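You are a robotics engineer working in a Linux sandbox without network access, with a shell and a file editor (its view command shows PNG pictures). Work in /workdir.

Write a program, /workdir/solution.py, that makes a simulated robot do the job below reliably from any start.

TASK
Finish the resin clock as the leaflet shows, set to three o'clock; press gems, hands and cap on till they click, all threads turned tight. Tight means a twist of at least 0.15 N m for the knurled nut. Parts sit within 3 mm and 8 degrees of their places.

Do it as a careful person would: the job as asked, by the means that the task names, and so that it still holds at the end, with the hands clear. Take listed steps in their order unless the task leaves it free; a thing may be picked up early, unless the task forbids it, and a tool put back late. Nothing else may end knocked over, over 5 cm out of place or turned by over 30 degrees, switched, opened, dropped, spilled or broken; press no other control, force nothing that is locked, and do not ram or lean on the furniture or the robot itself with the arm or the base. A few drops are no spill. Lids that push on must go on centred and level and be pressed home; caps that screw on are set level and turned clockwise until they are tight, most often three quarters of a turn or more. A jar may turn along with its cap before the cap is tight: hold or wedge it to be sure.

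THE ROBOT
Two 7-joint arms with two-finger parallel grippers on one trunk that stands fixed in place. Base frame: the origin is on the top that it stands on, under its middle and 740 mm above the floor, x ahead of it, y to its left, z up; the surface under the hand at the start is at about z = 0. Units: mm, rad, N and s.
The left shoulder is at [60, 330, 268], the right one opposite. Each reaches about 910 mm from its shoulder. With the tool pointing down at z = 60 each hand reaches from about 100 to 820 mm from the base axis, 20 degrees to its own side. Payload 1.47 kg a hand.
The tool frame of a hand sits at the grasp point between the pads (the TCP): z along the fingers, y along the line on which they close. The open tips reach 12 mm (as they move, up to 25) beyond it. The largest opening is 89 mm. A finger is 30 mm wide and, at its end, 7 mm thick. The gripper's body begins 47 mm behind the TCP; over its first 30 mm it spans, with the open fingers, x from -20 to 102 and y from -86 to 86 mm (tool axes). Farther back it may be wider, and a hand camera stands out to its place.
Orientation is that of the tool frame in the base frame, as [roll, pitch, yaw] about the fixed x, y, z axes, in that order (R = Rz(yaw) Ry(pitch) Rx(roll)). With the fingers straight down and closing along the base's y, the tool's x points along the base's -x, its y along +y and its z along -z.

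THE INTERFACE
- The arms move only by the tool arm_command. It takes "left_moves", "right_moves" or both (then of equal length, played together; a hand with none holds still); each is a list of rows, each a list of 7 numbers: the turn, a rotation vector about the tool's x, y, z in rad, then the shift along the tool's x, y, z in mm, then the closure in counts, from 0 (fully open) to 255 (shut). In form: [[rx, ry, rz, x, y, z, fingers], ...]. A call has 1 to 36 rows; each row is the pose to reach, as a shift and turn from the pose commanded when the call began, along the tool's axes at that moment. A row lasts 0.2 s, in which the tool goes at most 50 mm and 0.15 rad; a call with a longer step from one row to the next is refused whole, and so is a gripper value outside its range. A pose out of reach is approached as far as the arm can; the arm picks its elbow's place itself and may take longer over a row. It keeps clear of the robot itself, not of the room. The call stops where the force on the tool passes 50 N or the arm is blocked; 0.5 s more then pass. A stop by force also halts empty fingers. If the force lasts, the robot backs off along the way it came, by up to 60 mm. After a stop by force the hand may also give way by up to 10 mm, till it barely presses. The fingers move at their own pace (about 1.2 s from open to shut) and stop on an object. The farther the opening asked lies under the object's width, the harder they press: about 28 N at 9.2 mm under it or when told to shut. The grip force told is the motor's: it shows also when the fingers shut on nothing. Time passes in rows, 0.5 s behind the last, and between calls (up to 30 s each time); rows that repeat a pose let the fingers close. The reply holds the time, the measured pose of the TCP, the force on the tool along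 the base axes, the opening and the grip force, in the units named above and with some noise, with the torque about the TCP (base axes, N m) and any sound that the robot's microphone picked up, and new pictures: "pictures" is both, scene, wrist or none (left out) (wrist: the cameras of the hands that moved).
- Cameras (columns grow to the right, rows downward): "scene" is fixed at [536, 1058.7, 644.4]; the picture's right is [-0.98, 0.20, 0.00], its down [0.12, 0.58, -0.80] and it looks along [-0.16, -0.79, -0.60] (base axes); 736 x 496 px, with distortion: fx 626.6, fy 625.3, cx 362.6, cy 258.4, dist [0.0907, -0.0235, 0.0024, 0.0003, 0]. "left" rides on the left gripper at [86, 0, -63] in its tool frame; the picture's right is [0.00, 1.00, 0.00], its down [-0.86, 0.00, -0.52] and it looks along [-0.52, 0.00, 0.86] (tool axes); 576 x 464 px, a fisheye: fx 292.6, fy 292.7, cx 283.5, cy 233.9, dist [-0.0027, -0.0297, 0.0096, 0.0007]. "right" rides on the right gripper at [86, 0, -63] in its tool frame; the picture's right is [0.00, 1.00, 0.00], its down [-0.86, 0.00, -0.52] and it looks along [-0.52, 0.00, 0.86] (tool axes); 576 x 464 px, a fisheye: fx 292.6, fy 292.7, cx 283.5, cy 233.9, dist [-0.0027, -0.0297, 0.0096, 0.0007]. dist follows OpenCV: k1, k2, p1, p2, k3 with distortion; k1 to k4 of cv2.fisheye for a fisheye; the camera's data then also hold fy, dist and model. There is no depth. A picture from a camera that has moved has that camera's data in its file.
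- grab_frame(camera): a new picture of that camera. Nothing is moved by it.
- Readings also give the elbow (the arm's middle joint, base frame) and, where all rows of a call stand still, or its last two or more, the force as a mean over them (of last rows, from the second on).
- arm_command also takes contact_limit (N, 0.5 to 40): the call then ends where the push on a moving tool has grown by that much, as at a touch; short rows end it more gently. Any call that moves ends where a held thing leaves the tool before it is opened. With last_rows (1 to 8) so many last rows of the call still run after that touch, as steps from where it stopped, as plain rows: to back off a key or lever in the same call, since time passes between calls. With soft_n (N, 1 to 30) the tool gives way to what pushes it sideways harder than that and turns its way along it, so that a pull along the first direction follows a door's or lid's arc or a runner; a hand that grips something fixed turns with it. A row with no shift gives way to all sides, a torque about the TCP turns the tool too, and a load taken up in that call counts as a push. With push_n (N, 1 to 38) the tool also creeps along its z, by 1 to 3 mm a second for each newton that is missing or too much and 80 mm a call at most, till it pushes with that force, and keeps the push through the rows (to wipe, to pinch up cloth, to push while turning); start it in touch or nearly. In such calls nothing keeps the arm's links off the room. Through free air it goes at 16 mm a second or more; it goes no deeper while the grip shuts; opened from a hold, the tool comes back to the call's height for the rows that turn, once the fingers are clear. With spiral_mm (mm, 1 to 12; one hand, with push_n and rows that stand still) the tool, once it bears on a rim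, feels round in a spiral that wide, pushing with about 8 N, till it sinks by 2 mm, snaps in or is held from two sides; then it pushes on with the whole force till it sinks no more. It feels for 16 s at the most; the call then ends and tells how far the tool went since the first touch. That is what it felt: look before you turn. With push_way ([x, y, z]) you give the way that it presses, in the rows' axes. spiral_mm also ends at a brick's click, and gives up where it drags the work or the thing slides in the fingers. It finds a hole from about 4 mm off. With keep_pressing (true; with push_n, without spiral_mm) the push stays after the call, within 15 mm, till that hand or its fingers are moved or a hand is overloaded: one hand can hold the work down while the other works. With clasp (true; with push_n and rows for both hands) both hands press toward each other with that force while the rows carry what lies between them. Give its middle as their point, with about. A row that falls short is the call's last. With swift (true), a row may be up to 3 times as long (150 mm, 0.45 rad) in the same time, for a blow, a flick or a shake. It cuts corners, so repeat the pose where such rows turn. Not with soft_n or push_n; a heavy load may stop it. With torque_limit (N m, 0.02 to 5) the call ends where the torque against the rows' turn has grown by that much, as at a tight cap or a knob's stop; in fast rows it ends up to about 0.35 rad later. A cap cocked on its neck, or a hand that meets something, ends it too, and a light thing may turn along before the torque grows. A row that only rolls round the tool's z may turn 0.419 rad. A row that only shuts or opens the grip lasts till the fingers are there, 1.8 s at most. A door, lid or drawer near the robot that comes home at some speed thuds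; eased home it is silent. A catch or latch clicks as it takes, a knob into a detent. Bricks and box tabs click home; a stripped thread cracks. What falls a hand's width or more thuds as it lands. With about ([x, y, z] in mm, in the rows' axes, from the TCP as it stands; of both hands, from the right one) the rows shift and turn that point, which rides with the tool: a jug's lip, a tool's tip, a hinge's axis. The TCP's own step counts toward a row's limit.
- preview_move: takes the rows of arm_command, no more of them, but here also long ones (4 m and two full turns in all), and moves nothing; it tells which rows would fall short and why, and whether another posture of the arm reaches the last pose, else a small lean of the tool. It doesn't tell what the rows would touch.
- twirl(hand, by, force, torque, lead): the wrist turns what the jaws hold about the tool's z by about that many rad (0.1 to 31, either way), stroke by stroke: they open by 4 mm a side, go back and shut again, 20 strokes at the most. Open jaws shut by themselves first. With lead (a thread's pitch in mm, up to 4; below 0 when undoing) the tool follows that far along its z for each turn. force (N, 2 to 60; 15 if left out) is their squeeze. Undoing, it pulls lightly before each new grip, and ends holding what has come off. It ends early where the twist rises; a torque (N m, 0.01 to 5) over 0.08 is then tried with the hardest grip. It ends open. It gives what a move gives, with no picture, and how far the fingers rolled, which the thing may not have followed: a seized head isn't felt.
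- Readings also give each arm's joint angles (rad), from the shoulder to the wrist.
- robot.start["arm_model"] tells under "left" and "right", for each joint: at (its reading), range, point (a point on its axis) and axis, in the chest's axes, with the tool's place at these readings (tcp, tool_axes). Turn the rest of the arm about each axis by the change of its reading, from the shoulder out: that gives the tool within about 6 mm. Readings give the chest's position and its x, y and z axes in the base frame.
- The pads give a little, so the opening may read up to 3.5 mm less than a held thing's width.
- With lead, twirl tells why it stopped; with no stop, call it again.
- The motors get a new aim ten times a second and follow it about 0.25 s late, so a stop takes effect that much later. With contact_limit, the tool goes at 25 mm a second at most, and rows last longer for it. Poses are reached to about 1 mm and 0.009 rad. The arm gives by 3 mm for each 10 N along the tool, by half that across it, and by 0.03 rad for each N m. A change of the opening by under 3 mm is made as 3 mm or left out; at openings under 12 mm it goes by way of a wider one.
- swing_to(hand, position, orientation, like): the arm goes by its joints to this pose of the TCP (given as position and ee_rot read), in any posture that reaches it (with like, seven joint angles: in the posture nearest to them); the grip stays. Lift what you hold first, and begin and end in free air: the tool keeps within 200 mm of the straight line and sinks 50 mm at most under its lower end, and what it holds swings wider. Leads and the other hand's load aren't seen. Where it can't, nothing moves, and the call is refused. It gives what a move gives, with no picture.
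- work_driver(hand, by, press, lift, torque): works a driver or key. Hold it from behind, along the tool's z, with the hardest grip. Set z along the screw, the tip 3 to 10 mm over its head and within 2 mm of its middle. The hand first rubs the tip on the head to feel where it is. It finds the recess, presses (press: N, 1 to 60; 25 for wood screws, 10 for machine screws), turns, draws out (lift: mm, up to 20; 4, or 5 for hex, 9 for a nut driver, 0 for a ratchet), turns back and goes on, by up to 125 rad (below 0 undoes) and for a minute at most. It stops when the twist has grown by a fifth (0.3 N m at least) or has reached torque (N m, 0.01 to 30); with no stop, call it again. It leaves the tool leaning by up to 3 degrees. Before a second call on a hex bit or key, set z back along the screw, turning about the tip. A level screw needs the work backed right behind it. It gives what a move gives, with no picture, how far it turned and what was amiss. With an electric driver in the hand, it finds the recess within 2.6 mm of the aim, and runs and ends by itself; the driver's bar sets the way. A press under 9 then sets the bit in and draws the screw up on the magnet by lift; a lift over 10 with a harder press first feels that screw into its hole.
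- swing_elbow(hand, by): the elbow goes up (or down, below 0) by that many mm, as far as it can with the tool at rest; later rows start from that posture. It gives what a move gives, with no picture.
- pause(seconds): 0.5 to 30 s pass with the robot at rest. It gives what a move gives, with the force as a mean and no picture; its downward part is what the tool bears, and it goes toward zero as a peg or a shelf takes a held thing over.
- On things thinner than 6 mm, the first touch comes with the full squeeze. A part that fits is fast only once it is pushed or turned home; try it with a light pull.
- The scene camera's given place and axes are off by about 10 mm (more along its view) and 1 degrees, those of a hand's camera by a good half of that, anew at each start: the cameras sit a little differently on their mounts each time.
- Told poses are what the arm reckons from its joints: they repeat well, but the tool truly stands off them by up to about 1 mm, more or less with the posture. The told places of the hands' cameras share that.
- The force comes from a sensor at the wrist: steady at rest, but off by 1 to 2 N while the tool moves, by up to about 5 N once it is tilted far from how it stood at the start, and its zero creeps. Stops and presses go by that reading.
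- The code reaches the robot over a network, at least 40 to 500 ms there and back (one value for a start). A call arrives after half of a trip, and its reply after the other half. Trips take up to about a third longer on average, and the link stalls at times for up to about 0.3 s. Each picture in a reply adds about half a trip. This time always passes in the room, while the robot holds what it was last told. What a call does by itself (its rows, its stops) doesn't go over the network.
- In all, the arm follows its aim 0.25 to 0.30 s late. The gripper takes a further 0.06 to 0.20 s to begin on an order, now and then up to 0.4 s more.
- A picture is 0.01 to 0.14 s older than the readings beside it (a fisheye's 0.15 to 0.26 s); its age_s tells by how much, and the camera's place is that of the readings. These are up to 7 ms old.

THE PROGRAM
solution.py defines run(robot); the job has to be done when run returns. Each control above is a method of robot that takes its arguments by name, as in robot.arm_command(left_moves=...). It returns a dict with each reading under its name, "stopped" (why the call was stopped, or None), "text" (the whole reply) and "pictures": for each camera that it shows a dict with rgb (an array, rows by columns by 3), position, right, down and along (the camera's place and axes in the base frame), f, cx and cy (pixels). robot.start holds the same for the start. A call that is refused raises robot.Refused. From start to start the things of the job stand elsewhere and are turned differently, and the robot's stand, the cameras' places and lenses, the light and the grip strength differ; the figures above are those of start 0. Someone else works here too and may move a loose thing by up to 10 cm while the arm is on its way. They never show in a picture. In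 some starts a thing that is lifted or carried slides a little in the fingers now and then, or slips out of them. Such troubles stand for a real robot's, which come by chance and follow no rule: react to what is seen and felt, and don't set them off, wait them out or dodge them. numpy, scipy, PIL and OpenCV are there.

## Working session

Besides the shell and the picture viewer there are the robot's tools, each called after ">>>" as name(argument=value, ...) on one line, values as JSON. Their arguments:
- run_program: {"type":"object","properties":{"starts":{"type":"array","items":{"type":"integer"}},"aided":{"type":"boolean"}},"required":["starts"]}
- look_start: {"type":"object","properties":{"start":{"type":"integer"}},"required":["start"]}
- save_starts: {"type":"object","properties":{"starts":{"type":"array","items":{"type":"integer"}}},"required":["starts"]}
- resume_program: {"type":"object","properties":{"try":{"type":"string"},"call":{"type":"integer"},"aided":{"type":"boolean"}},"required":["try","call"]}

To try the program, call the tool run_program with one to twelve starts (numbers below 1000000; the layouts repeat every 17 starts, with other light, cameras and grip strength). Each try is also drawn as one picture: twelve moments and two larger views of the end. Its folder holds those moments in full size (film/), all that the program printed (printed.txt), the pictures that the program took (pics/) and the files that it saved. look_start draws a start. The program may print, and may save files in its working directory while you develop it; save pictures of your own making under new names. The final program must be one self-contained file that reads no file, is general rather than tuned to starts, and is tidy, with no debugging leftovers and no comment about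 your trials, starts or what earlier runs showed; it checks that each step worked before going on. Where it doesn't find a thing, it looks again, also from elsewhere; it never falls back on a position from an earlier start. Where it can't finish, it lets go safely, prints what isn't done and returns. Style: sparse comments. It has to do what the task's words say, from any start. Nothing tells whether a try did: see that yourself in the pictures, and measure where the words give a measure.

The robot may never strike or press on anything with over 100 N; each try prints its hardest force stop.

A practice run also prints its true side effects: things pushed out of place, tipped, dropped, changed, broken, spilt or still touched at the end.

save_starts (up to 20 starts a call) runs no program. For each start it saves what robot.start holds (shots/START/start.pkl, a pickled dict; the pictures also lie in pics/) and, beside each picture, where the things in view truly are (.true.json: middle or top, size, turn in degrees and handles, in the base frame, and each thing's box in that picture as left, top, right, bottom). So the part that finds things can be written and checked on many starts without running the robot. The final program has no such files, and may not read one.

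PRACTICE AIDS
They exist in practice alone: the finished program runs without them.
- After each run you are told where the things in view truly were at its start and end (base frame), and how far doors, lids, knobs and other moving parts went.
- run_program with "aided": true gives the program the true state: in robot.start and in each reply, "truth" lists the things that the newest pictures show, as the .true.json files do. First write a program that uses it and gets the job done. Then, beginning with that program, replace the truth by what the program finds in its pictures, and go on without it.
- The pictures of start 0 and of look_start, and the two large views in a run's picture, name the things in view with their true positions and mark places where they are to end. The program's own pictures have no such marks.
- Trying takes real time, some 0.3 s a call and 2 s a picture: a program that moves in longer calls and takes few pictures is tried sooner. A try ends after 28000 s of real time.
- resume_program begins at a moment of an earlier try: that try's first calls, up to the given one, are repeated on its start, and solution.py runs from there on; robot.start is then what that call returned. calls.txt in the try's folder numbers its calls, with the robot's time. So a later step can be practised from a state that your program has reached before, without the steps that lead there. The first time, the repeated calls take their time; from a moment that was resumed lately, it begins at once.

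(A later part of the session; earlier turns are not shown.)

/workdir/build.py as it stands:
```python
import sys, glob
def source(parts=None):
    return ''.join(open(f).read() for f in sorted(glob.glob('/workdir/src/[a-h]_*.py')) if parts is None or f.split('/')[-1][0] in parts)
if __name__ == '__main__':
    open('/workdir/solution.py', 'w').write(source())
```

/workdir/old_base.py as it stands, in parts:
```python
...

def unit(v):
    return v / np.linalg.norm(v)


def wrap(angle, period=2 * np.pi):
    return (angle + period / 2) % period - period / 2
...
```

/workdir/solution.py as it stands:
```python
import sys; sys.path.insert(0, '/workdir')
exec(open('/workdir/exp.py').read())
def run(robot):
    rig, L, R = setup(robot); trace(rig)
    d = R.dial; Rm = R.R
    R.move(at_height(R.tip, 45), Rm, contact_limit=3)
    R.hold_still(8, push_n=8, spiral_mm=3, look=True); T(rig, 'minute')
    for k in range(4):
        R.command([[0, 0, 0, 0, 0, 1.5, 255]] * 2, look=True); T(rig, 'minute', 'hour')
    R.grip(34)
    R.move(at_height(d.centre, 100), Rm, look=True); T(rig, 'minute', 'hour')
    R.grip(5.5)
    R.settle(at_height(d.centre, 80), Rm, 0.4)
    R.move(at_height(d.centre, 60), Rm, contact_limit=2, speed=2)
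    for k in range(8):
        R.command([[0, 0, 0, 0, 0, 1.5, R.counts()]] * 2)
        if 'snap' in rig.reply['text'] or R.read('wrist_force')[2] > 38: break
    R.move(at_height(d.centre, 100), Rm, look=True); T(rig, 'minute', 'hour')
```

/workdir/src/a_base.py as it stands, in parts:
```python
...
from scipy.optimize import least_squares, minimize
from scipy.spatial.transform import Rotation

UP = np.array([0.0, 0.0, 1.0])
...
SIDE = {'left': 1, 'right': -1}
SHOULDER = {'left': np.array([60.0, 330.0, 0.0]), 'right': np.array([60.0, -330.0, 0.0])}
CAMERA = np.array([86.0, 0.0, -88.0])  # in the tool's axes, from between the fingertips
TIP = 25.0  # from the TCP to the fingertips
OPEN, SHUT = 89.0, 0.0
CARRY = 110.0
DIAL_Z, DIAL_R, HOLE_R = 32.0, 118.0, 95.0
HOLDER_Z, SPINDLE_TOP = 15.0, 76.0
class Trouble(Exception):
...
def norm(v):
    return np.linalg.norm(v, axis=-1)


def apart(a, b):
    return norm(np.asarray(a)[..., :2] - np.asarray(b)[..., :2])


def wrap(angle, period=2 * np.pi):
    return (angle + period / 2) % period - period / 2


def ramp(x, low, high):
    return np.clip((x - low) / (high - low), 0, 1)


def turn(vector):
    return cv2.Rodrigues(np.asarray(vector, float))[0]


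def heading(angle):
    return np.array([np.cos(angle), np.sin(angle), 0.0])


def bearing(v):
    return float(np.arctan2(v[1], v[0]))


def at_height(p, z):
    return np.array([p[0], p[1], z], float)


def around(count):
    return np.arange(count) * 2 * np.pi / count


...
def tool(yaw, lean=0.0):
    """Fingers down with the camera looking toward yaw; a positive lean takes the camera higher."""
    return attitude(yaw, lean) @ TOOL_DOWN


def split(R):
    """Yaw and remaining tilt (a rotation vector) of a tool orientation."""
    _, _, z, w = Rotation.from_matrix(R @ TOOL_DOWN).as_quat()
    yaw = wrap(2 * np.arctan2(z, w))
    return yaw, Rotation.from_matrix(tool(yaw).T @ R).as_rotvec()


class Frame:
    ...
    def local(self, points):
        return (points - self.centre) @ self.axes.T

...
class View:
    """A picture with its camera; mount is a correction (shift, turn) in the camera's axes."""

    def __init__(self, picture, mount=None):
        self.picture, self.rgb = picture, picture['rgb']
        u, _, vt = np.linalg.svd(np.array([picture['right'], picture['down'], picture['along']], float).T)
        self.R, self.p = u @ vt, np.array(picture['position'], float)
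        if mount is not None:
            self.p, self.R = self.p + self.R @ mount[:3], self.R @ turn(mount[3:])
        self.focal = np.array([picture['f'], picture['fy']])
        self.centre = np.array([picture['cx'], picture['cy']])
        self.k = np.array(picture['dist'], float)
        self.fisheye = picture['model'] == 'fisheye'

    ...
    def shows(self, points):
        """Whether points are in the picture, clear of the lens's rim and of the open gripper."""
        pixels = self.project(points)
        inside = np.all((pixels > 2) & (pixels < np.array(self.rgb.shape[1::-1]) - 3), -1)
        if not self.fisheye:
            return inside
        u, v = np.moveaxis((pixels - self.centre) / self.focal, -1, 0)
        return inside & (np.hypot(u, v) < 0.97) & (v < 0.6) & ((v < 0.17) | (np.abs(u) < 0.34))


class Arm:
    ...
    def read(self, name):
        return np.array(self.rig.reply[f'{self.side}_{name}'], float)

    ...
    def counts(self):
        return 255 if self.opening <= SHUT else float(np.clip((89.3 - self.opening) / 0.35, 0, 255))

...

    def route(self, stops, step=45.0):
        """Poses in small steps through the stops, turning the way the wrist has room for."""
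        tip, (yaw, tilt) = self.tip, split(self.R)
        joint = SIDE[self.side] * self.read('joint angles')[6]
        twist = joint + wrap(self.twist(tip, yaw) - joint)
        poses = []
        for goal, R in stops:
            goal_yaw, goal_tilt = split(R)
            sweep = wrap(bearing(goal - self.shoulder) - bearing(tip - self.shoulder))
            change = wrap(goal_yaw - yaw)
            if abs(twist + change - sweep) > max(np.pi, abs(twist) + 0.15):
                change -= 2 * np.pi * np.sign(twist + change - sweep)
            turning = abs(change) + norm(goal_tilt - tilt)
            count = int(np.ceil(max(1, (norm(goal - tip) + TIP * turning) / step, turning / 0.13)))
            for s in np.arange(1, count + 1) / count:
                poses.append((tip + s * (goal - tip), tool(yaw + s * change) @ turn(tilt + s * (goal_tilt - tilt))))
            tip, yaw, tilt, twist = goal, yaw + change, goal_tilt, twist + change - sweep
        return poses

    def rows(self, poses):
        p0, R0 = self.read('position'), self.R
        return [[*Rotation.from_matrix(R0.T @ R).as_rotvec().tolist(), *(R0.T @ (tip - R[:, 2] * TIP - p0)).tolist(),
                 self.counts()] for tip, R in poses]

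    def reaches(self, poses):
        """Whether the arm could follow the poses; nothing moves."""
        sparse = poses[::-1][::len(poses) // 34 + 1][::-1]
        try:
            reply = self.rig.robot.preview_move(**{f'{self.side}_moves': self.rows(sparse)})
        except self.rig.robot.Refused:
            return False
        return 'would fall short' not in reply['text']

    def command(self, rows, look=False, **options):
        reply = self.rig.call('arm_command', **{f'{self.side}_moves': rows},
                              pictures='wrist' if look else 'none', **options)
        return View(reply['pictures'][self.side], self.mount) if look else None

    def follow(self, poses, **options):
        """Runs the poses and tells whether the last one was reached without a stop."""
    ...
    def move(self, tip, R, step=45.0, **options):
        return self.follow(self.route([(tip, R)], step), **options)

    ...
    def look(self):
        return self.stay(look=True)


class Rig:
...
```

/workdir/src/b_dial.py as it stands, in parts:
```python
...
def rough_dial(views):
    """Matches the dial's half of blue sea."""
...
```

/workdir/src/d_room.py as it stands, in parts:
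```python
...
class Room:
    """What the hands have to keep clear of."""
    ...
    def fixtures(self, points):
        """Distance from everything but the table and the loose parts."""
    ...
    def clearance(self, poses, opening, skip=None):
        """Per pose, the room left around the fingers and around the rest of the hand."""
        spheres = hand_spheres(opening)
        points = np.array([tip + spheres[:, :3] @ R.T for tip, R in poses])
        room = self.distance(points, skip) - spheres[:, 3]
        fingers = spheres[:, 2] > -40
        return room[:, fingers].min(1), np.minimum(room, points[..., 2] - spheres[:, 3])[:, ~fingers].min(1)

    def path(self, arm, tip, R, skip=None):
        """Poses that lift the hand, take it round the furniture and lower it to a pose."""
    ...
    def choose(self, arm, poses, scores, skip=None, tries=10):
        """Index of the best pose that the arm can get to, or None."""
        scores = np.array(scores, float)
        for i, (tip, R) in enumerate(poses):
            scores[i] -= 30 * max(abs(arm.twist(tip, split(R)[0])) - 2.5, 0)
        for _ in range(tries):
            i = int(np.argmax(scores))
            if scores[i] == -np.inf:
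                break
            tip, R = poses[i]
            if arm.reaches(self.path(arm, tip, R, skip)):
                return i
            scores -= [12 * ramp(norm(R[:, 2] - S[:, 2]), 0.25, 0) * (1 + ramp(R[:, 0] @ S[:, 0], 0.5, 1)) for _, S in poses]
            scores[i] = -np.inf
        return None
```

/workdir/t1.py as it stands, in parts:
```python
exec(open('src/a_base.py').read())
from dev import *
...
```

View /workdir/v/a.png

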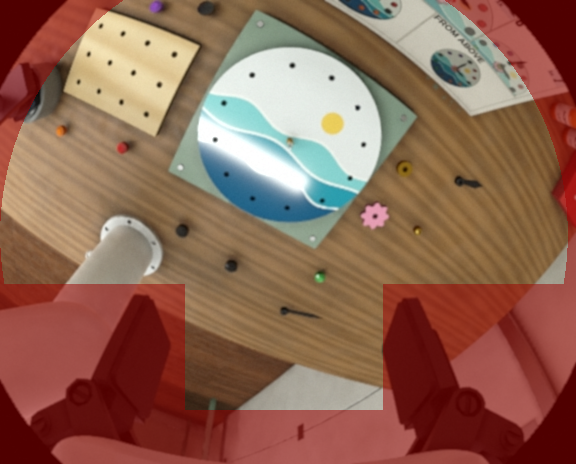

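```bash
cd /workdir; python3 - <<'E'
import re
p='src/a_base.py'; s=open(p).read()
s=s.replace("""    def __init__(self, picture, mount=None):
        self.picture, self.rgb = picture, picture['rgb']""","""    def __init__(self, picture, mount=None, gap=OPEN):
        self.picture, self.rgb, self.gap = picture, picture['rgb'], gap""")
s=s.replace("""clear of the lens's rim and of the open gripper.""","""clear of the lens's rim and of the gripper.""")
s=s.replace("""        return inside & (np.hypot(u, v) < 0.97) & (v < 0.6) & ((v < 0.17) | (np.abs(u) < 0.34))""",
"""        past_fingers = (v < 0.09 + 0.08 * ramp(self.gap, 50, OPEN)) | (np.abs(u) < 0.0038 * self.gap)
        return inside & (np.hypot(u, v) < 0.97) & (v < 0.6) & past_fingers""")
s=s.replace("View(reply['pictures'][self.side], self.mount) if","View(reply['pictures'][self.side], self.mount, self.gap) if")
s=s.replace("""    def route(self, stops, step=45.0):""","""    def strain(self, tip, R):
        \"\"\"A penalty for poses near the ends of the arm's range.\"\"\"
        wrist = tip - 272 * R[:, 2] - at_height(self.shoulder, 268)
        along = wrist @ R[:, 2]
        span = np.hypot(along, norm(wrist - along * R[:, 2]) - 76)
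        return (max(span - 610, 0) + 0.5 * max(200 - norm(wrist[:2]), 0)
                + 30 * max(abs(self.twist(tip, split(R)[0])) - 2.5, 0))

    def route(self, stops, step=45.0):""")
open(p,'w').write(s)
p='src/d_room.py'; s=open(p).read()
s=s.replace("""        scores = np.array(scores, float)
        for i, (tip, R) in enumerate(poses):
            scores[i] -= 30 * max(abs(arm.twist(tip, split(R)[0])) - 2.5, 0)
""","""        scores = np.array(scores, float) - [arm.strain(*pose) for pose in poses]
""")
s=s.replace("if scores[i] == -np.inf:","if scores[i] < -60:")
s+='''
    def vantages(self, arm, point, distance, unlike=(), skip=None):
        """Poses that point the fingers at a place from a distance, and how good each is to look from."""
        grid = list(itertools.product(around(16), (0.0, 0.25, -0.25, 0.5)))
        poses = [(point - distance * tool(yaw, lean)[:, 2], tool(yaw, lean)) for yaw, lean in grid]
        room = np.minimum(*self.clearance(poses, OPEN, skip))
        eyes = np.array([tip + R @ CAMERA for tip, R in poses])
        sight = self.fixtures(point + (eyes - point) * np.linspace(0.25, 1, 12)[:, None, None]).min(0)
        scores = np.where(room > 4, np.minimum(room, 30), -np.inf) + np.minimum(sight - 20, 0)
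        scores -= [25 * abs(lean) + 2 * abs(wrap(yaw - split(arm.R)[0])) for yaw, lean in grid]
        for eye in unlike:
            scores -= 35 * ramp(norm((eyes - point) / norm(eyes - point)[:, None] - (eye - point) / norm(eye - point)), 0.75, 0.2)
        return poses, scores
'''
open(p,'w').write(s)
E
cat > src/e_look.py <<'E'


class Scout:
    """Moves the hands through free air and keeps track of where things are."""

    def __init__(self, rig):
        self.rig, self.room, self.working = rig, None, None
        self.parked, self.dials = set(), {}

    def go(self, arm, tip, R, skip=None):
        for _ in range(2):
            if arm.follow(self.room.path(arm, tip, R, skip)):
                return
            self.rig.call('swing_elbow', hand=arm.side, by=200)
        if norm(arm.tip - tip) > 5 or np.linalg.norm(arm.R - R) > 0.15:
            raise Trouble(f'the {arm.side} hand was held up on its way')

    def park(self, arm):
        if arm in self.parked:
            return
        dial, poses, scores = self.room.dial, [], []
        for radius, angle in itertools.product((290, 380), np.radians(np.arange(-140, 141, 10))):
            tip = at_height(arm.shoulder + radius * heading(angle), 320)
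            right, up, _ = dial.local(tip)
            if abs(right) < 880 and -620 < up < 240:
                poses.append((tip, tool(angle + np.pi + 1.5 * SIDE[arm.side])))
                scores.append(min(apart(tip, dial.centre), 1.5 * apart(tip, [0, 0])) / 20)
        self.go(arm, at_height(arm.tip, max(arm.tip[2], 200)), arm.R)
        choice = self.room.choose(arm, poses, scores)
        if choice is None:
            raise Trouble(f'no place to rest the {arm.side} hand')
        self.go(arm, *poses[choice])
        self.rig.call('swing_elbow', hand=arm.side, by=200)
        self.parked.add(arm)

    def use(self, arm):
        for other in self.rig.arms:
            if other is not arm:
                self.park(other)
        self.parked.discard(arm)
        self.working = arm

    def look_at(self, arm, point, distance, unlike=(), skip=None):
        poses, scores = self.room.vantages(arm, point, distance, [view.p for view in unlike], skip)
        choice = self.room.choose(arm, poses, scores, skip)
        if choice is None:
            return None
        self.go(arm, *poses[choice], skip)
        return arm.look()

    def find_dial(self):
        views = [View(picture) for picture in self.rig.robot.start['pictures'].values()]
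        dial = rough_dial(views)
        for arm in self.rig.arms:
            arm.move(at_height(arm.tip, 320), arm.R)
        for arm, swing in itertools.product(self.rig.arms, (0.0, 1.5, -1.5)):
            if dial is None:
                arm.move(np.array([300, 200 * SIDE[arm.side], 320]), tool(np.pi + swing))
                views.append(arm.look())
                dial = rough_dial(views)
        if dial is None:
            raise Trouble('the dial was not found')
        self.room = Room(dial)
        self.rig.arms.sort(key=lambda arm: apart(arm.shoulder, dial.centre))

    def calibrate(self, arm):
        """Finds the mount of the arm's camera and returns the views taken for it."""
        dial, views = self.room.dial, []
        out = bearing(dial.centre - arm.shoulder)
        middle = arm.shoulder + np.clip(apart(dial.centre, arm.shoulder), 300, 580) * heading(out)
        for twists, heights in (((2.3, 2.3, 0.8, -0.8, -2.3), (280, 130, 130, 130, 130)), ((-1.5, 0, 1.5), (190, 95, 190))):
            for twist, height in zip(twists, heights):
                self.go(arm, at_height(middle, height), tool(out + np.pi + twist * SIDE[arm.side]))
                views.append(arm.look())
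            result = calibrate(views, dial)
            if result:
                arm.mount, self.dials[arm] = result
                self.room.dial = self.dials[self.rig.arms[0]]
                return [View(view.picture, arm.mount) for view in views]
        raise Trouble(f'the {arm.side} camera could not be calibrated')

    def stations(self, arm, places):
        points = [self.room.dial.point(right, up, 0) for right, up in places]
        mine = [p for p in points if arm is min(self.rig.arms, key=lambda a: abs(apart(a.shoulder, p) - 430))]
        views = []
        for point in sorted(mine, key=lambda p: wrap(bearing(p - arm.shoulder))):
            pair = []
            for _ in range(2):
                pair += filter(None, [self.look_at(arm, point, 230, pair)])
            views += pair
        return views
E
cat > devrun.py <<'E'
import sys, time, pickle
sys.path.insert(0, '/workdir')
import build
def load(g, parts=None):
    exec(compile(build.source(parts), 'built', 'exec'), g)
    g['np'].set_printoptions(suppress=True, precision=2, linewidth=200)
def trace(rig, everything=False):
    oc = rig.call
    def call(name, **a):
        r = oc(name, **a)
        for arm in rig.arms:
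            h = arm.side
            if h + '_moves' in a or a.get('hand') == h:
                o = {k: v for k, v in a.items() if k not in ('left_moves', 'right_moves', 'pictures', 'hand')}
                extra = [l[:130] for l in r['text'].split('\n') if l.startswith(('heard', 'stopped')) or 'reach' in l or 'went since' in l]
                if name == 'swing_elbow': extra = []
                if everything or extra: print(f"   {r['t']:.0f}", h[0], o or '', arm.tip.round(1), 'F', arm.read('wrist_force'), 'g', arm.gap, *extra)
        return r
    rig.call = call
E
cat > collect.py <<'E'
import sys; sys.path.insert(0, '/workdir')
import devrun, time, pickle
devrun.load(globals(), 'abde')
class Blob:
    def __init__(s, t): s.t = t; s.p = np.array(t['centre'])
    def spheres(s): return np.array([[*s.p, 11]])
def run(robot):
    rig = Rig(robot); devrun.trace(rig)
    truth = {}
    oc = rig.call
    def call(name, **a):
        r = oc(name, **a)
        for t in r.get('truth') or []: truth.setdefault((t['name'], tuple(np.round(np.array(t['centre']) / 4))), t)
        return r
    rig.call = call
    sc = Scout(rig); data = {'survey': [], 'close': []}
    t0 = time.time()
    sc.find_dial()
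    for arm in rig.arms:
        sc.use(arm)
        vs = sc.calibrate(arm)
        vs += sc.stations(arm, [(-340, -140), (-320, 130), (0, -200), (330, -140), (330, 120)])
        data['survey'] += [(v.picture, arm.mount) for v in vs]
        print(arm.side, arm.mount, sc.dials[arm].centre, len(vs), round(time.time() - t0), rig.reply['t'])
    data['dials'] = {a.side: (d.centre, d.yaw) for a, d in sc.dials.items()}
    data['mounts'] = {a.side: a.mount for a in rig.arms}
    data['truth'] = list(truth.values())
    room = sc.room
    room.parts = [Blob(t) for t in truth.values()]
    todo = list(room.parts)
    print(len(todo), 'parts')
    for arm in (rig.arms[0], rig.arms[1]):
        if not todo: break
        sc.use(arm)
        for part in sorted(todo, key=lambda b: bearing(b.p - arm.shoulder)):
            grid = list(itertools.product(around(24), (0, .2, -.2, .4, -.4)))
            poses = [(at_height(part.p, 10.5), tool(*g)) for g in grid]
            f, b = room.clearance(poses, 30, part)
            scores = np.where(np.minimum(f, b) > 0, np.minimum(f, 8) * 2 + np.minimum(b, 25), -np.inf) - [40 * abs(l) for _, l in grid]
            n = [0]; orr = arm.reaches
            def cnt(p): n[0] += 1; return orr(p)
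            arm.reaches = cnt
            i = room.choose(arm, poses, scores, part)
            arm.reaches = orr
            if i is None or n[0] > 1 or grid[i][1]: print(arm.side, part.t['name'], part.p[:2], round(apart(part.p, arm.shoulder)), 'previews', n[0], None if i is None else (np.round(grid[i], 2), f[i].round(), b[i].round()))
            if i is None: continue
            vs = []
            for k in range(2):
                v = sc.look_at(arm, at_height(part.p, 8), 55, vs, part)
                if v is None: print('no view', part.t['name'], part.p)
                else: vs.append(v); data['close'].append((part.t, v.picture, arm.mount, rig.reply['truth']))
            todo.remove(part)
    print('left over', [(b.t['name'], b.p) for b in todo], round(time.time() - t0))
    pickle.dump(data, open('data.pkl', 'wb'))
E
cp collect.py solution.py
```

```text
(no output)
```

>>> run_program(starts=[16], aided=true)

```text
start 16: the program crashed; ended at 132 s after 73 calls; force stops 0; side effects: none; picture: runs/016_start16/film.png
truly, at the start (base frame, mm): pink rosette middle [394.0, -488.0, 4.0], turned -123.0 degrees; red gem middle [256.0, 158.0, 11.0], turned 72.0 degrees; red gem middle [265.0, -115.0, 11.0], turned 176.0 degrees; black gem middle [155.0, -248.0, 11.0], turned -100.0 degrees; orange gem middle [472.0, 67.0, 11.0], turned 110.0 degrees; orange gem middle [509.0, -18.0, 11.0], turned 93.0 degrees; black gem middle [219.0, 54.0, 11.0], turned -111.0 degrees; green gem middle [113.0, -252.0, 11.0], turned -69.0 degrees; green gem middle [447.0, -47.0, 11.0], turned 62.0 degrees; black gem middle [466.0, -92.0, 11.0], turned -47.0 degrees; purple gem middle [173.0, -22.0, 11.0], turned 24.0 degrees; purple gem middle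 [219.0, -91.0, 11.0], turned 57.0 degrees; black gem middle [131.0, -67.0, 11.0], turned -164.0 degrees; knurled nut middle [328.0, -519.0, 5.0], turned -10.0 degrees; hour hand middle [281.0, -684.0, 5.0], turned -145.0 degrees; minute hand middle [332.0, -586.0, 5.0], turned -93.0 degrees
truly, at the end (base frame, mm): pink rosette middle [394.0, -488.0, 4.0], turned -123.0 degrees; red gem middle [256.0, 158.0, 11.0], turned 72.0 degrees; red gem middle [265.0, -115.0, 11.0], turned 176.0 degrees; black gem middle [155.0, -248.0, 11.0], turned -100.0 degrees; orange gem middle [472.0, 67.0, 11.0], turned 110.0 degrees; orange gem middle [509.0, -18.0, 11.0], turned 93.0 degrees; black gem middle [219.0, 54.0, 11.0], turned -111.0 degrees; green gem middle [113.0, -252.0, 11.0], turned -69.0 degrees; green gem middle [447.0, -47.0, 11.0], turned 62.0 degrees; black gem middle [466.0, -92.0, 11.0], turned -47.0 degrees; purple gem middle [173.0, -22.0, 11.0], turned 24.0 degrees; purple gem middle [219.0, -91.0, 11.0], turned 57.0 degrees; black gem middle [131.0, -67.0, 11.0], turned -164.0 degrees; knurled nut middle [328.0, -519.0, 5.0], turned -10.0 degrees; hour hand middle [281.0, -684.0, 5.0], turned -145.0 degrees; minute hand middle [332.0, -586.0, 5.0], turned -93.0 degrees
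right [-3.67  6.4   1.61  0.   -0.01  0.02] [ 359.8  -269.91    0.  ] 11 51 71.9
   92 l  [ 339.9 -241.1  323.6] F [-0.1 -0.1  0.3] g 88.9 left hand out of reach, approached as far as the arm can: row 3 (row 3: the arm is stretched; short by 35.0 mm and 0.0 rad)
   129 l  [ 116.5 -188.4  201.7] F [0.5 0.  0.1] g 88.9 left hand out of reach, approached as far as the arm can: row 5 (row 5: the arm would meet the other arm; short by 35.0 mm and 0.0
   131 l  [ 116.9 -188.4  201.6] F [ 0.4  0.  -0.1] g 88.9 left hand out of reach, approached as far as the arm can: row 2 (row 2: the arm would meet the other arm; short by 35.0 mm and 0.0
Traceback (most recent call last):
  File "solution.py", line 22, in run
    vs += sc.stations(arm, [(-340, -140), (-320, 130), (0, -200), (330, -140), (330, 120)])
          ~~~~~~~~~~~^^^^^^^^^^^^^^^^^^^^^^^^^^^^^^^^^^^^^^^^^^^^^^^^^^^^^^^^^^^^^^^^^^^^^^
  File "built", line 568, in stations
  File "built", line 527, in look_at
  File "built", line 495, in go
<run_path>.Trouble: the left hand was held up on its way
```

View /workdir/runs/016_start16/film.png

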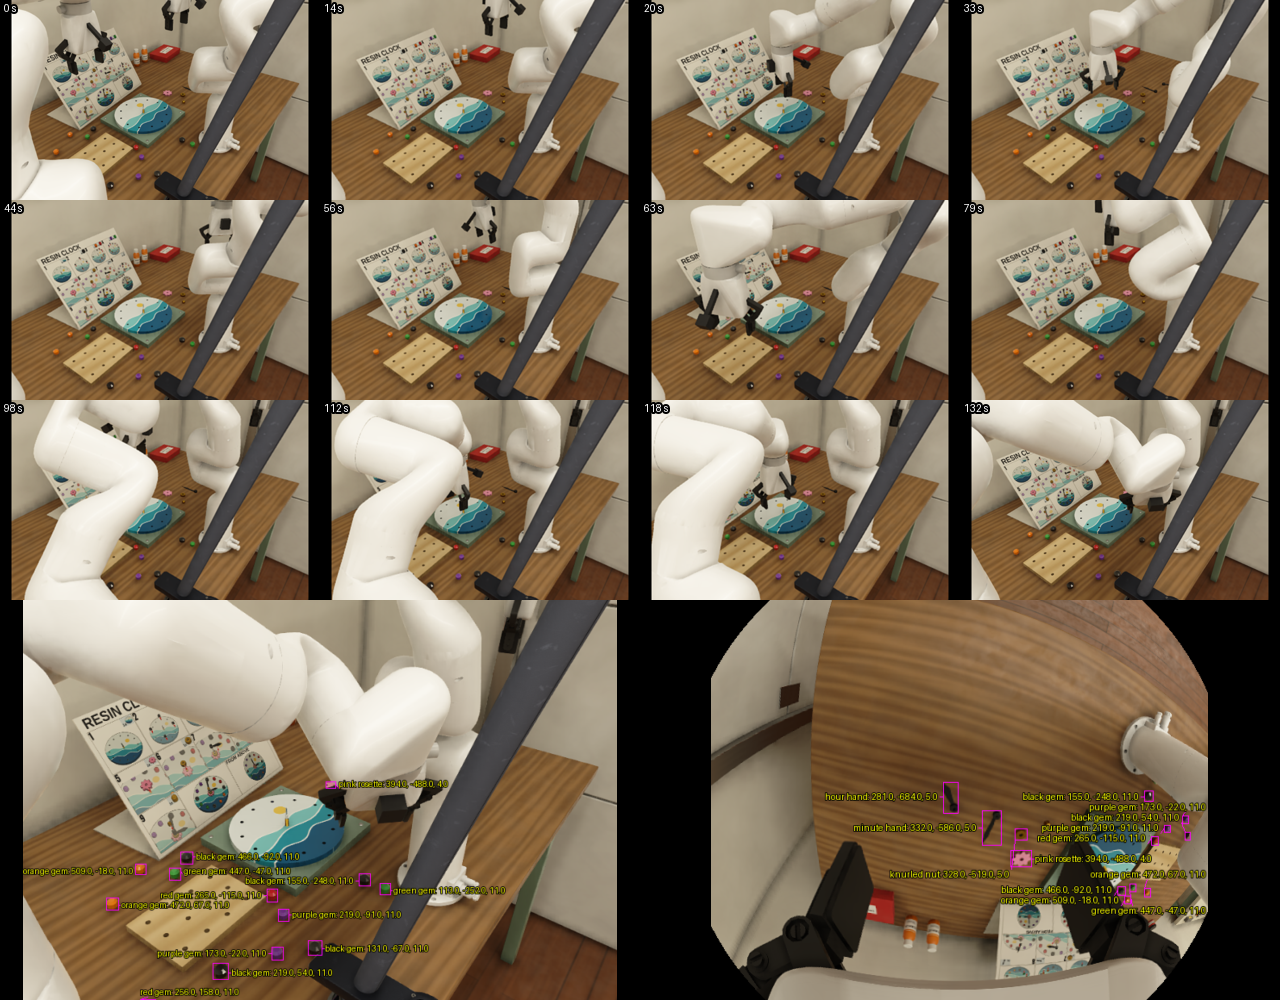

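```bash
cd /workdir; cat > src/d_room.py <<'E'


def box(q, low, high):
    """Signed distance from a box."""
    d = np.maximum(np.asarray(low) - q, q - np.asarray(high))
    return norm(np.maximum(d, 0)) + np.minimum(d.max(-1), 0)


def post(points, middle, radius, low, high):
    """Signed distance from an upright cylinder."""
    return box(np.stack([apart(points, middle), points[..., 2]], -1), [-radius, low], [radius, high])


def hand_spheres(opening):
    """Spheres (x, y, z, radius) that wrap the gripper, in the tool's axes from between the fingertips."""
    half = opening / 2
    finger = [(x, half + 3.5, z, 3.5) for x in (-12, -4, 4, 12) for z in (-3.5, -10)]
    finger += [(x, half + 7, z, 7) for x in (-9, 0, 9) for z in (-18, -31)]
    finger += [(0, half + 18, -50, 13), (0, 48 + 0.6 * half, -68, 11)]
    body = [(0, 27, z, 30) for z in (-98, -130, -162)]
    middle = [(92, 0, -108, 24), (58, 0, -133, 12), (-42, 0, -118, 22), (-42, 0, -135, 22)]
    middle += [(0, 0, z, 46) for z in (-200, -245, -290)]
    return np.array([(x, s * y, z, r) for x, y, z, r in finger + body for s in (1, -1)] + middle, float)


class Room:
    """What the hands have to keep clear of."""

    def __init__(self, arms, dial):
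        self.arms, self.dial, self.holder, self.leaflet = arms, dial, None, None
        self.parts = []

    def fixtures(self, points):
        """Distance from everything but the table, the loose parts and the arms' links."""
        q = self.dial.local(points)
        sheet = self.leaflet.local(points) if self.leaflet else q - [20, 150, 0]
        width = 215 if self.leaflet else 250
        distances = [
            box(q, [-127, -127, -50], [127, 127, 20]), post(points, self.dial.centre, DIAL_R, -50, DIAL_Z),
            post(points, self.dial.centre, 4, 0, SPINDLE_TOP),
            np.maximum(box(sheet, [-width, -50, -50], [width, 220, 275]), 0.5 * sheet[..., 2] - 0.866 * sheet[..., 1]),
            400 - q[..., 1], box(q, [-900, 305, -50], [900, 500, 130]), box(q, [455, 215, -50], [900, 500, 60]),
            post(points, [0, 0], 50, -50, 70), box(points, [-100, -27, 70], [72, 27, 108]),
            post(points, [-5, -3], 20, 0, 900)]
        for shoulder in SHOULDER.values():
            distances += [post(points, shoulder, 64, -50, 12), post(points, shoulder, 48, 0, 320)]
        if self.holder:
            distances.append(box(self.holder.local(points), [-96, -71, -50], [96, 71, HOLDER_Z]))
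        return np.min(distances, 0)

    def distance(self, arm, points, skip=None):
        spheres = np.vstack([part.spheres() for part in self.parts if part is not skip]
                            + [other.spheres() for other in self.arms if other is not arm])
        gaps = (cdist(points.reshape(-1, 3), spheres[:, :3]) - spheres[:, 3]).min(1)
        return np.minimum(self.fixtures(points), gaps.reshape(points.shape[:-1]))

    def clearance(self, arm, poses, opening, skip=None):
        """Per pose, the room left around the fingers and around the rest of the hand and wrist."""
        spheres = hand_spheres(opening)
        points = np.array([np.vstack([tip + spheres[:, :3] @ R.T, arm.wrist(tip, R)]) for tip, R in poses])
        radii, fingers = np.r_[spheres[:, 3], 70], np.r_[spheres[:, 2] > -40, False]
        room = self.distance(arm, points, skip) - radii
        return room[:, fingers].min(1), np.minimum(room, points[..., 2] - radii)[:, ~fingers].min(1)

    def path(self, arm, tip, R, skip=None):
        """Poses that lift the hand, take it round the furniture and lower it to a pose."""
        def ends(tip, R):
            rise = max(CARRY - tip[2], 0)
            slanted = [tip - rise * R[:, 2] / max(-R[2, 2], 0.7)] if rise and R[2, 2] > -0.995 else []
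            return [tip + rise * UP] + slanted

        def trial(leave, vias, enter):
            poses = arm.route([(leave, arm.R), *vias, (enter, R), (tip, R)])
            tips = np.array([p for p, _ in poses])
            room = np.minimum.reduce([*self.clearance(arm, poses, max(arm.opening, 20), skip),
                                      apart(tips, arm.shoulder) - 200, [660 - arm.span(*pose) for pose in poses]])
            cost = np.sum(np.maximum(30 - room, 0) ** 2) / 30 + len(poses)
            return cost, room[tips[:, 2] > CARRY - 1].min(initial=99), poses

        leave, enter = min(itertools.product(ends(arm.tip, arm.R), ends(tip, R)), key=lambda e: trial(e[0], [], e[1])[0])
        trials = [trial(leave, [], enter)]
        if trials[0][1] < 30:
            height = max(leave[2], enter[2])
            start, end = wrap(bearing(leave - arm.shoulder)), wrap(bearing(enter - arm.shoulder))
            arc = [at_height(arm.shoulder + 320 * heading(a), height) for a in (start, (start + end) / 2, end)]
            inward = [self.dial.point(np.clip(self.dial.local(p)[0], -400, 400), 0, height) for p in (leave, enter)]
            for via in arc + inward + [np.array([250, 0, height]), at_height(self.dial.centre, height)]:
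                trials.append(trial(leave, [(via, arm.R), (via, R)], enter))
            trials.append(trial(leave, [(arc[0], arm.R), (arc[1], arm.R), (arc[1], R), (arc[2], R)], enter))
        return min(trials, key=lambda t: t[0])[2]

    def ranked(self, arm, poses, scores, skip=None, tries=12):
        """Indices of the best poses that the arm can get to, best first."""
        scores = np.array(scores, float) - [arm.strain(*pose) for pose in poses]
        for _ in range(tries):
            i = int(np.argmax(scores))
            if scores[i] < -60:
                return
            tip, R = poses[i]
            if arm.reaches(self.path(arm, tip, R, skip)):
                yield i
            scores -= [12 * ramp(norm(R[:, 2] - S[:, 2]) + norm(tip - p) / 500, 0.25, 0)
                       * (1 + ramp(R[:, 0] @ S[:, 0], 0.5, 1)) for p, S in poses]
            scores[i] = -np.inf

    def vantages(self, arm, point, distance, unlike=(), skip=None):
        """Poses that point the fingers at a place from a distance, and how good each is to look from."""
        grid = list(itertools.product(around(16), (0.0, 0.25, -0.25, 0.5)))
        poses = [(point - distance * tool(yaw, lean)[:, 2], tool(yaw, lean)) for yaw, lean in grid]
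        room = np.minimum(*self.clearance(arm, poses, OPEN, skip))
        sights = np.array([tip + R @ CAMERA - point for tip, R in poses])
        blocked = self.fixtures(point + sights * np.linspace(0.25, 1, 12)[:, None, None]).min(0)
        scores = np.where(room > 4, np.minimum(room, 30), -np.inf) + np.minimum(blocked - 20, 0)
        scores -= [25 * abs(lean) + 2 * abs(wrap(yaw - split(arm.R)[0])) for yaw, lean in grid]
        for view in unlike:
            scores -= 35 * ramp(norm(unit(sights) - unit(view.p - point)), min(0.75, 130 / distance), 0.1)
        return poses, scores
E
python3 - <<'E'
p='/workdir/src/a_base.py'; s=open(p).read()
a=s.index("    def strain(self"); b=s.index("    def route(self")
s=s[:a]+'''    def wrist(self, tip, R):
        """Where the last joint but one stands, off the tool's axis toward the shoulder."""
        on_axis = tip - 272 * R[:, 2]
        inward = at_height(self.shoulder, SHOULDER_Z) - on_axis
        return on_axis + 76 * unit(inward - (inward @ R[:, 2]) * R[:, 2])

    def span(self, tip, R):
        return norm(self.wrist(tip, R) - at_height(self.shoulder, SHOULDER_Z))

    def strain(self, tip, R):
        """A penalty for poses near the ends of the arm's range."""
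        return (max(self.span(tip, R) - 610, 0) + 0.5 * max(200 - apart(tip - 272 * R[:, 2], self.shoulder), 0)
                + 30 * max(abs(self.twist(tip, split(R)[0])) - 2.5, 0))

    def spheres(self):
        """Spheres that wrap the arm's links as they stand."""
        sideways = heading(np.pi / 2 - SIDE[self.side] * self.read('joint angles')[0])
        root = at_height(self.shoulder, SHOULDER_Z)
        joints = [root, root + 62 * sideways, self.read('elbow'), self.wrist(self.tip, self.R), self.tip]
        return np.array([[*p, 62] for a, b in zip(joints, joints[1:]) for p in np.linspace(a, b, 5)])

'''+s[b:]
s=s.replace("CAMERA = np","SHOULDER_Z = 268.0\nCAMERA = np")
s=s.replace("def apart(a, b):","def unit(v):\n    return v / norm(v)[..., None]\n\n\ndef apart(a, b):")
s=s.replace("from scipy.spatial.transform","from scipy.spatial.distance import cdist\nfrom scipy.spatial.transform")
open(p,'w').write(s)
p='/workdir/src/e_look.py'; s=open(p).read()
a=s.index("    def go(self"); b=s.index("    def park(self")
s=s[:a]+'''    def go(self, arm, tip, R, skip=None):
        """Travels to a pose and tells whether the hand got there."""
        for _ in range(2):
            if arm.follow(self.room.path(arm, tip, R, skip)):
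                return True
            if self.rig.reply['stopped']:
                break
            self.rig.call('swing_elbow', hand=arm.side, by=200)
        return norm(arm.tip - tip) < 4 and np.linalg.norm(arm.R - R) < 0.1

    def go_best(self, arm, poses, scores, skip=None):
        """Travels to the best pose that can be reached and returns its index, or None."""
        return next((i for i in self.room.ranked(arm, poses, scores, skip) if self.go(arm, *poses[i], skip)), None)

'''+s[b:]
s=s.replace("""        self.go(arm, at_height(arm.tip, max(arm.tip[2], 200)), arm.R)
        choice = self.room.choose(arm, poses, scores)
        if choice is None:
            raise Trouble(f'no place to rest the {arm.side} hand')
        self.go(arm, *poses[choice])
""","""        if self.go_best(arm, poses, scores) is None:
            raise Trouble(f'no place to rest the {arm.side} hand')
""")
s=s.replace("""        poses, scores = self.room.vantages(arm, point, distance, [view.p for view in unlike], skip)
        choice = self.room.choose(arm, poses, scores, skip)
        if choice is None:
            return None
        self.go(arm, *poses[choice], skip)
        return arm.look()""","""        poses, scores = self.room.vantages(arm, point, distance, unlike, skip)
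        return None if self.go_best(arm, poses, scores, skip) is None else arm.look()""")
s=s.replace("Room(dial)","Room(self.rig.arms, dial)")
open(p,'w').write(s)
p='/workdir/collect.py'; s=open(p).read()
s=s.replace("room.clearance(poses","room.clearance(arm, poses").replace("i = room.choose(arm, poses, scores, part)","i = next(room.ranked(arm, poses, scores, part), None)")
s=s.replace("        sc.use(arm)\n        vs = sc","        sc.use(arm); print('parked', [(a.tip.round(), a.read('joint angles')) for a in rig.arms if a is not arm])\n        vs = sc")
open(p,'w').write(s)
E
cp collect.py solution.py
```

```text
(no output)
```

>>> run_program(starts=[16], aided=true)

```text
start 16: the program crashed; ended at 4 s after 14 calls; force stops 0; side effects: none; picture: runs/017_start16/film.png
truly, at the start (base frame, mm): pink rosette middle [394.0, -488.0, 4.0], turned -123.0 degrees; red gem middle [256.0, 158.0, 11.0], turned 72.0 degrees; red gem middle [265.0, -115.0, 11.0], turned 176.0 degrees; black gem middle [155.0, -248.0, 11.0], turned -100.0 degrees; orange gem middle [472.0, 67.0, 11.0], turned 110.0 degrees; orange gem middle [509.0, -18.0, 11.0], turned 93.0 degrees; black gem middle [219.0, 54.0, 11.0], turned -111.0 degrees; green gem middle [113.0, -252.0, 11.0], turned -69.0 degrees; green gem middle [447.0, -47.0, 11.0], turned 62.0 degrees; black gem middle [466.0, -92.0, 11.0], turned -47.0 degrees; purple gem middle [173.0, -22.0, 11.0], turned 24.0 degrees; purple gem middle [219.0, -91.0, 11.0], turned 57.0 degrees; black gem middle [131.0, -67.0, 11.0], turned -164.0 degrees; knurled nut middle [328.0, -519.0, 5.0], turned -10.0 degrees; hour hand middle [281.0, -684.0, 5.0], turned -145.0 degrees; minute hand middle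 [332.0, -586.0, 5.0], turned -93.0 degrees
truly, at the end (base frame, mm): pink rosette middle [394.0, -488.0, 4.0], turned -123.0 degrees; red gem middle [256.0, 158.0, 11.0], turned 72.0 degrees; red gem middle [265.0, -115.0, 11.0], turned 176.0 degrees; black gem middle [155.0, -248.0, 11.0], turned -100.0 degrees; orange gem middle [472.0, 67.0, 11.0], turned 110.0 degrees; orange gem middle [509.0, -18.0, 11.0], turned 93.0 degrees; black gem middle [219.0, 54.0, 11.0], turned -111.0 degrees; green gem middle [113.0, -252.0, 11.0], turned -69.0 degrees; green gem middle [447.0, -47.0, 11.0], turned 62.0 degrees; black gem middle [466.0, -92.0, 11.0], turned -47.0 degrees; purple gem middle [173.0, -22.0, 11.0], turned 24.0 degrees; purple gem middle [219.0, -91.0, 11.0], turned 57.0 degrees; black gem middle [131.0, -67.0, 11.0], turned -164.0 degrees; knurled nut middle [328.0, -519.0, 5.0], turned -10.0 degrees; hour hand middle [281.0, -684.0, 5.0], turned -145.0 degrees; minute hand middle [332.0, -586.0, 5.0], turned -93.0 degrees
Traceback (most recent call last):
  File "solution.py", line 20, in run
    sc.use(arm); print('parked', [(a.tip.round(), a.read('joint angles')) for a in rig.arms if a is not arm])
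    ~~~~~~^^^^^
  File "built", line 540, in use
  File "built", line 533, in park
<run_path>.Trouble: no place to rest the left hand
```

```bash
cd /workdir; cat runs/017_start16/calls.txt | head -20; cat > solution.py <<'E'
import sys; sys.path.insert(0, '/workdir')
import devrun, time, pickle
devrun.load(globals(), 'abde')
def run(robot):
    rig = Rig(robot); devrun.trace(rig)
    op = robot.preview_move
    class P:
        Refused = robot.Refused; start = robot.start
        def __getattr__(s, n): return getattr(robot, n)
        def preview_move(s, **a):
            try: r = op(**a)
            except Exception as e: print('refused', e); raise
            print(len(list(a.values())[0]), r['text'][:300]); return r
    rig.robot = P()
    sc = Scout(rig); sc.find_dial()
    try: sc.use(rig.arms[0])
    except Trouble as e: print(e)
E
```

```text
1 1.1 s arm_command
2 2.0 s arm_command
3 2.2 s preview_move
4 2.4 s preview_move
5 2.6 s preview_move
6 2.8 s preview_move
7 2.9 s preview_move
8 3.1 s preview_move
9 3.3 s preview_move
10 3.4 s preview_move
11 3.6 s preview_move
12 3.7 s preview_move
13 3.9 s preview_move
14 4.1 s preview_move
```

>>> run_program(starts=[16], aided=true)

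```text
start 16: the program ran to its end; ended at 4 s after 14 calls; force stops 0; side effects: none; picture: runs/018_start16/film.png
truly, at the start (base frame, mm): pink rosette middle [394.0, -488.0, 4.0], turned -123.0 degrees; red gem middle [256.0, 158.0, 11.0], turned 72.0 degrees; red gem middle [265.0, -115.0, 11.0], turned 176.0 degrees; black gem middle [155.0, -248.0, 11.0], turned -100.0 degrees; orange gem middle [472.0, 67.0, 11.0], turned 110.0 degrees; orange gem middle [509.0, -18.0, 11.0], turned 93.0 degrees; black gem middle [219.0, 54.0, 11.0], turned -111.0 degrees; green gem middle [113.0, -252.0, 11.0], turned -69.0 degrees; green gem middle [447.0, -47.0, 11.0], turned 62.0 degrees; black gem middle [466.0, -92.0, 11.0], turned -47.0 degrees; purple gem middle [173.0, -22.0, 11.0], turned 24.0 degrees; purple gem middle [219.0, -91.0, 11.0], turned 57.0 degrees; black gem middle [131.0, -67.0, 11.0], turned -164.0 degrees; knurled nut middle [328.0, -519.0, 5.0], turned -10.0 degrees; hour hand middle [281.0, -684.0, 5.0], turned -145.0 degrees; minute hand middle [332.0, -586.0, 5.0], turned -93.0 degrees
truly, at the end (base frame, mm): pink rosette middle [394.0, -488.0, 4.0], turned -123.0 degrees; red gem middle [256.0, 158.0, 11.0], turned 72.0 degrees; red gem middle [265.0, -115.0, 11.0], turned 176.0 degrees; black gem middle [155.0, -248.0, 11.0], turned -100.0 degrees; orange gem middle [472.0, 67.0, 11.0], turned 110.0 degrees; orange gem middle [509.0, -18.0, 11.0], turned 93.0 degrees; black gem middle [219.0, 54.0, 11.0], turned -111.0 degrees; green gem middle [113.0, -252.0, 11.0], turned -69.0 degrees; green gem middle [447.0, -47.0, 11.0], turned 62.0 degrees; black gem middle [466.0, -92.0, 11.0], turned -47.0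 degrees; purple gem middle [173.0, -22.0, 11.0], turned 24.0 degrees; purple gem middle [219.0, -91.0, 11.0], turned 57.0 degrees; black gem middle [131.0, -67.0, 11.0], turned -164.0 degrees; knurled nut middle [328.0, -519.0, 5.0], turned -10.0 degrees; hour hand middle [281.0, -684.0, 5.0], turned -145.0 degrees; minute hand middle [332.0, -586.0, 5.0], turned -93.0 degrees
29 left hand would fall short: row 6, 7, 8, 9, 12, 13, 14, 15, 16 (row 6: the arm would meet the robot's body; short by 11.0 mm and 0.977 rad; another posture of the arm reaches the last pose)
32 left hand would fall short: row 14, 15, 16, 17, 18, 19, 20, 31, 32 (row 14: the arm would meet the robot's body; short by 4.0 mm and 1.187 rad; another posture of the arm reaches the last pose)
31 left hand would fall short: row 13, 14, 15, 16, 17, 18, 19, 30, 31 (row 13: the arm would meet the robot's body; short by 4.0 mm and 1.344 rad; another posture of the arm reaches the last pose)
22 left hand would fall short: row 13, 14, 15, 16, 17, 18, 19, 20, 21, 22 (row 13: the arm would meet the robot's body; short by 8.0 mm and 1.553 rad; another posture of the arm reaches the last pose)
21 left hand would fall short: row 14, 15, 16, 17, 18, 19, 20, 21 (row 14: the arm would meet the robot's body; short by 7.0 mm and 1.518 rad; another posture of the arm reaches the last pose)
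25 left hand would fall short: row 11, 12, 13, 14, 15, 16, 24, 25 (row 11: the arm would meet the robot's body; short by 5.0 mm and 1.082 rad; another posture of the arm reaches the last pose)
23 left hand would fall short: row 14, 15, 16, 17, 18, 19, 20, 21, 22, 23 (row 14: the arm would meet the robot's body; short by 5.0 mm and 1.047 rad; another posture of the arm reaches the last pose)
19 left hand would fall short: row 13, 14, 15, 16, 17, 18, 19 (row 13: the arm would meet the robot's body; short by 6.0 mm and 1.571 rad; another posture of the arm reaches the last pose)
21 left hand would fall short: row 14, 15, 16, 17, 18, 19, 20, 21 (row 14: the arm would meet the robot's body; short by 5.0 mm and 1.204 rad; another posture of the arm reaches the last pose)
18 left hand would fall short: row 13, 14, 15, 16, 17, 18 (row 13: joint 7 at its end (1 is at the shoulder); short by 3.0 mm and 1.222 rad; another posture of the arm reaches the last pose)
30 left hand would fall short: row 7, 8, 9, 10, 13, 14, 15, 16, 17 (row 7: the arm would meet the robot's body; short by 7.0 mm and 0.82 rad; another posture of the arm reaches the last pose)
31 left hand would fall short: row 26, 27, 28, 29, 30, 31 (row 26: the arm would meet the robot's body; short by 1.0 mm and 0.733 rad; another posture of the arm reaches the last pose)
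no place to rest the left hand
```

```bash
cd /workdir; python3 - <<'E'
p='/workdir/src/a_base.py'; s=open(p).read()
a=s.index("    def rows(self"); b=s.index("    def reaches(self")
s=s[:a]+'''    def rows(self, poses):
        p0, R0 = self.read('position'), self.R
        rows, spin = [], np.zeros(3)
        for tip, R in poses:
            short = Rotation.from_matrix(R0.T @ R).as_rotvec()
            spin = min((short + k * 2 * np.pi * short / (norm(short) + 1e-9) for k in (0, -1, 1)), key=lambda v: norm(v - spin))
            rows.append([*spin.tolist(), *(R0.T @ (tip - R[:, 2] * TIP - p0)).tolist(), self.counts()])
        return rows

'''+s[b:]
open(p,'w').write(s)
E
sed -i "s/print(len(list(a.values())\[0\]), r\['text'\]\[:300\])/print(np.array(list(a.values())[0])[:,2].round(1), r['text'][:300])/" solution.py
```

```text
(no output)
```

>>> run_program(starts=[16], aided=true)

```text
start 16: the program ran to its end; ended at 19 s after 8 calls; force stops 0; side effects: none; picture: runs/019_start16/film.png
truly, at the start (base frame, mm): pink rosette middle [394.0, -488.0, 4.0], turned -123.0 degrees; red gem middle [256.0, 158.0, 11.0], turned 72.0 degrees; red gem middle [265.0, -115.0, 11.0], turned 176.0 degrees; black gem middle [155.0, -248.0, 11.0], turned -100.0 degrees; orange gem middle [472.0, 67.0, 11.0], turned 110.0 degrees; orange gem middle [509.0, -18.0, 11.0], turned 93.0 degrees; black gem middle [219.0, 54.0, 11.0], turned -111.0 degrees; green gem middle [113.0, -252.0, 11.0], turned -69.0 degrees; green gem middle [447.0, -47.0, 11.0], turned 62.0 degrees; black gem middle [466.0, -92.0, 11.0], turned -47.0 degrees; purple gem middle [173.0, -22.0, 11.0], turned 24.0 degrees; purple gem middle [219.0, -91.0, 11.0], turned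 57.0 degrees; black gem middle [131.0, -67.0, 11.0], turned -164.0 degrees; knurled nut middle [328.0, -519.0, 5.0], turned -10.0 degrees; hour hand middle [281.0, -684.0, 5.0], turned -145.0 degrees; minute hand middle [332.0, -586.0, 5.0], turned -93.0 degrees
truly, at the end (base frame, mm): pink rosette middle [394.0, -488.0, 4.0], turned -123.0 degrees; red gem middle [256.0, 158.0, 11.0], turned 72.0 degrees; red gem middle [265.0, -115.0, 11.0], turned 176.0 degrees; black gem middle [155.0, -248.0, 11.0], turned -100.0 degrees; orange gem middle [472.0, 67.0, 11.0], turned 110.0 degrees; orange gem middle [509.0, -18.0, 11.0], turned 93.0 degrees; black gem middle [219.0, 54.0, 11.0], turned -111.0 degrees; green gem middle [113.0, -252.0, 11.0], turned -69.0 degrees; green gem middle [447.0, -47.0, 11.0], turned 62.0 degrees; black gem middle [466.0, -92.0, 11.0], turned -47.0 degrees; purple gem middle [173.0, -22.0, 11.0], turned 24.0 degrees; purple gem middle [219.0, -91.0, 11.0], turned 57.0 degrees; black gem middle [131.0, -67.0, 11.0], turned -164.0 degrees; knurled nut middle [328.0, -519.0, 5.0], turned -10.0 degrees; hour hand middle [281.0, -684.0, 5.0], turned -145.0 degrees; minute hand middle [332.0, -586.0, 5.0], turned -93.0 degrees
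refused -7.084644415318842 is not a number from -6.98132 to 6.98132
[ 0.  -0.3 -0.5 -0.8 -1.  -1.3 -1.5 -1.8 -2.1 -2.3 -2.6 -2.8 -3.1 -3.3 -3.6 -3.8 -4.1 -4.4 -4.6 -4.9 -5.1 -5.4 -5.6 -5.9 -6.2 -6.4 -6.6 -6.6 -6.6 -6.6 -6.6 -6.6] every row is in reach
```

```bash
cd /workdir; python3 - <<'E'
p='/workdir/src/d_room.py'; s=open(p).read()
s=s.replace('''            for via in arc + inward + [np.array([250, 0, height]), at_height(self.dial.centre, height)]:
                trials.append(trial(leave, [(via, arm.R), (via, R)], enter))
            trials.append(trial(leave, [(arc[0], arm.R), (arc[1], arm.R), (arc[1], R), (arc[2], R)], enter))
''','''            for via in arc + inward + [np.array([250, 0, height]), at_height(self.dial.centre, height)]:
                trials.append(trial(leave, [swung(via, start, arm.R), swung(via, end, R)], enter))
            trials.append(trial(leave, [swung(arc[0], start, arm.R), swung(arc[1], start, arm.R),
                                        swung(arc[1], end, R), swung(arc[2], end, R)], enter))
''')
s=s.replace('''        def trial(leave, vias, enter):''','''        def swung(via, angle, R):
            return via, turn(UP * (bearing(via - arm.shoulder) - angle)) @ R

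        def trial(leave, vias, enter):''')
open(p,'w').write(s)
E
cp collect.py solution.py
```

```text
(no output)
```

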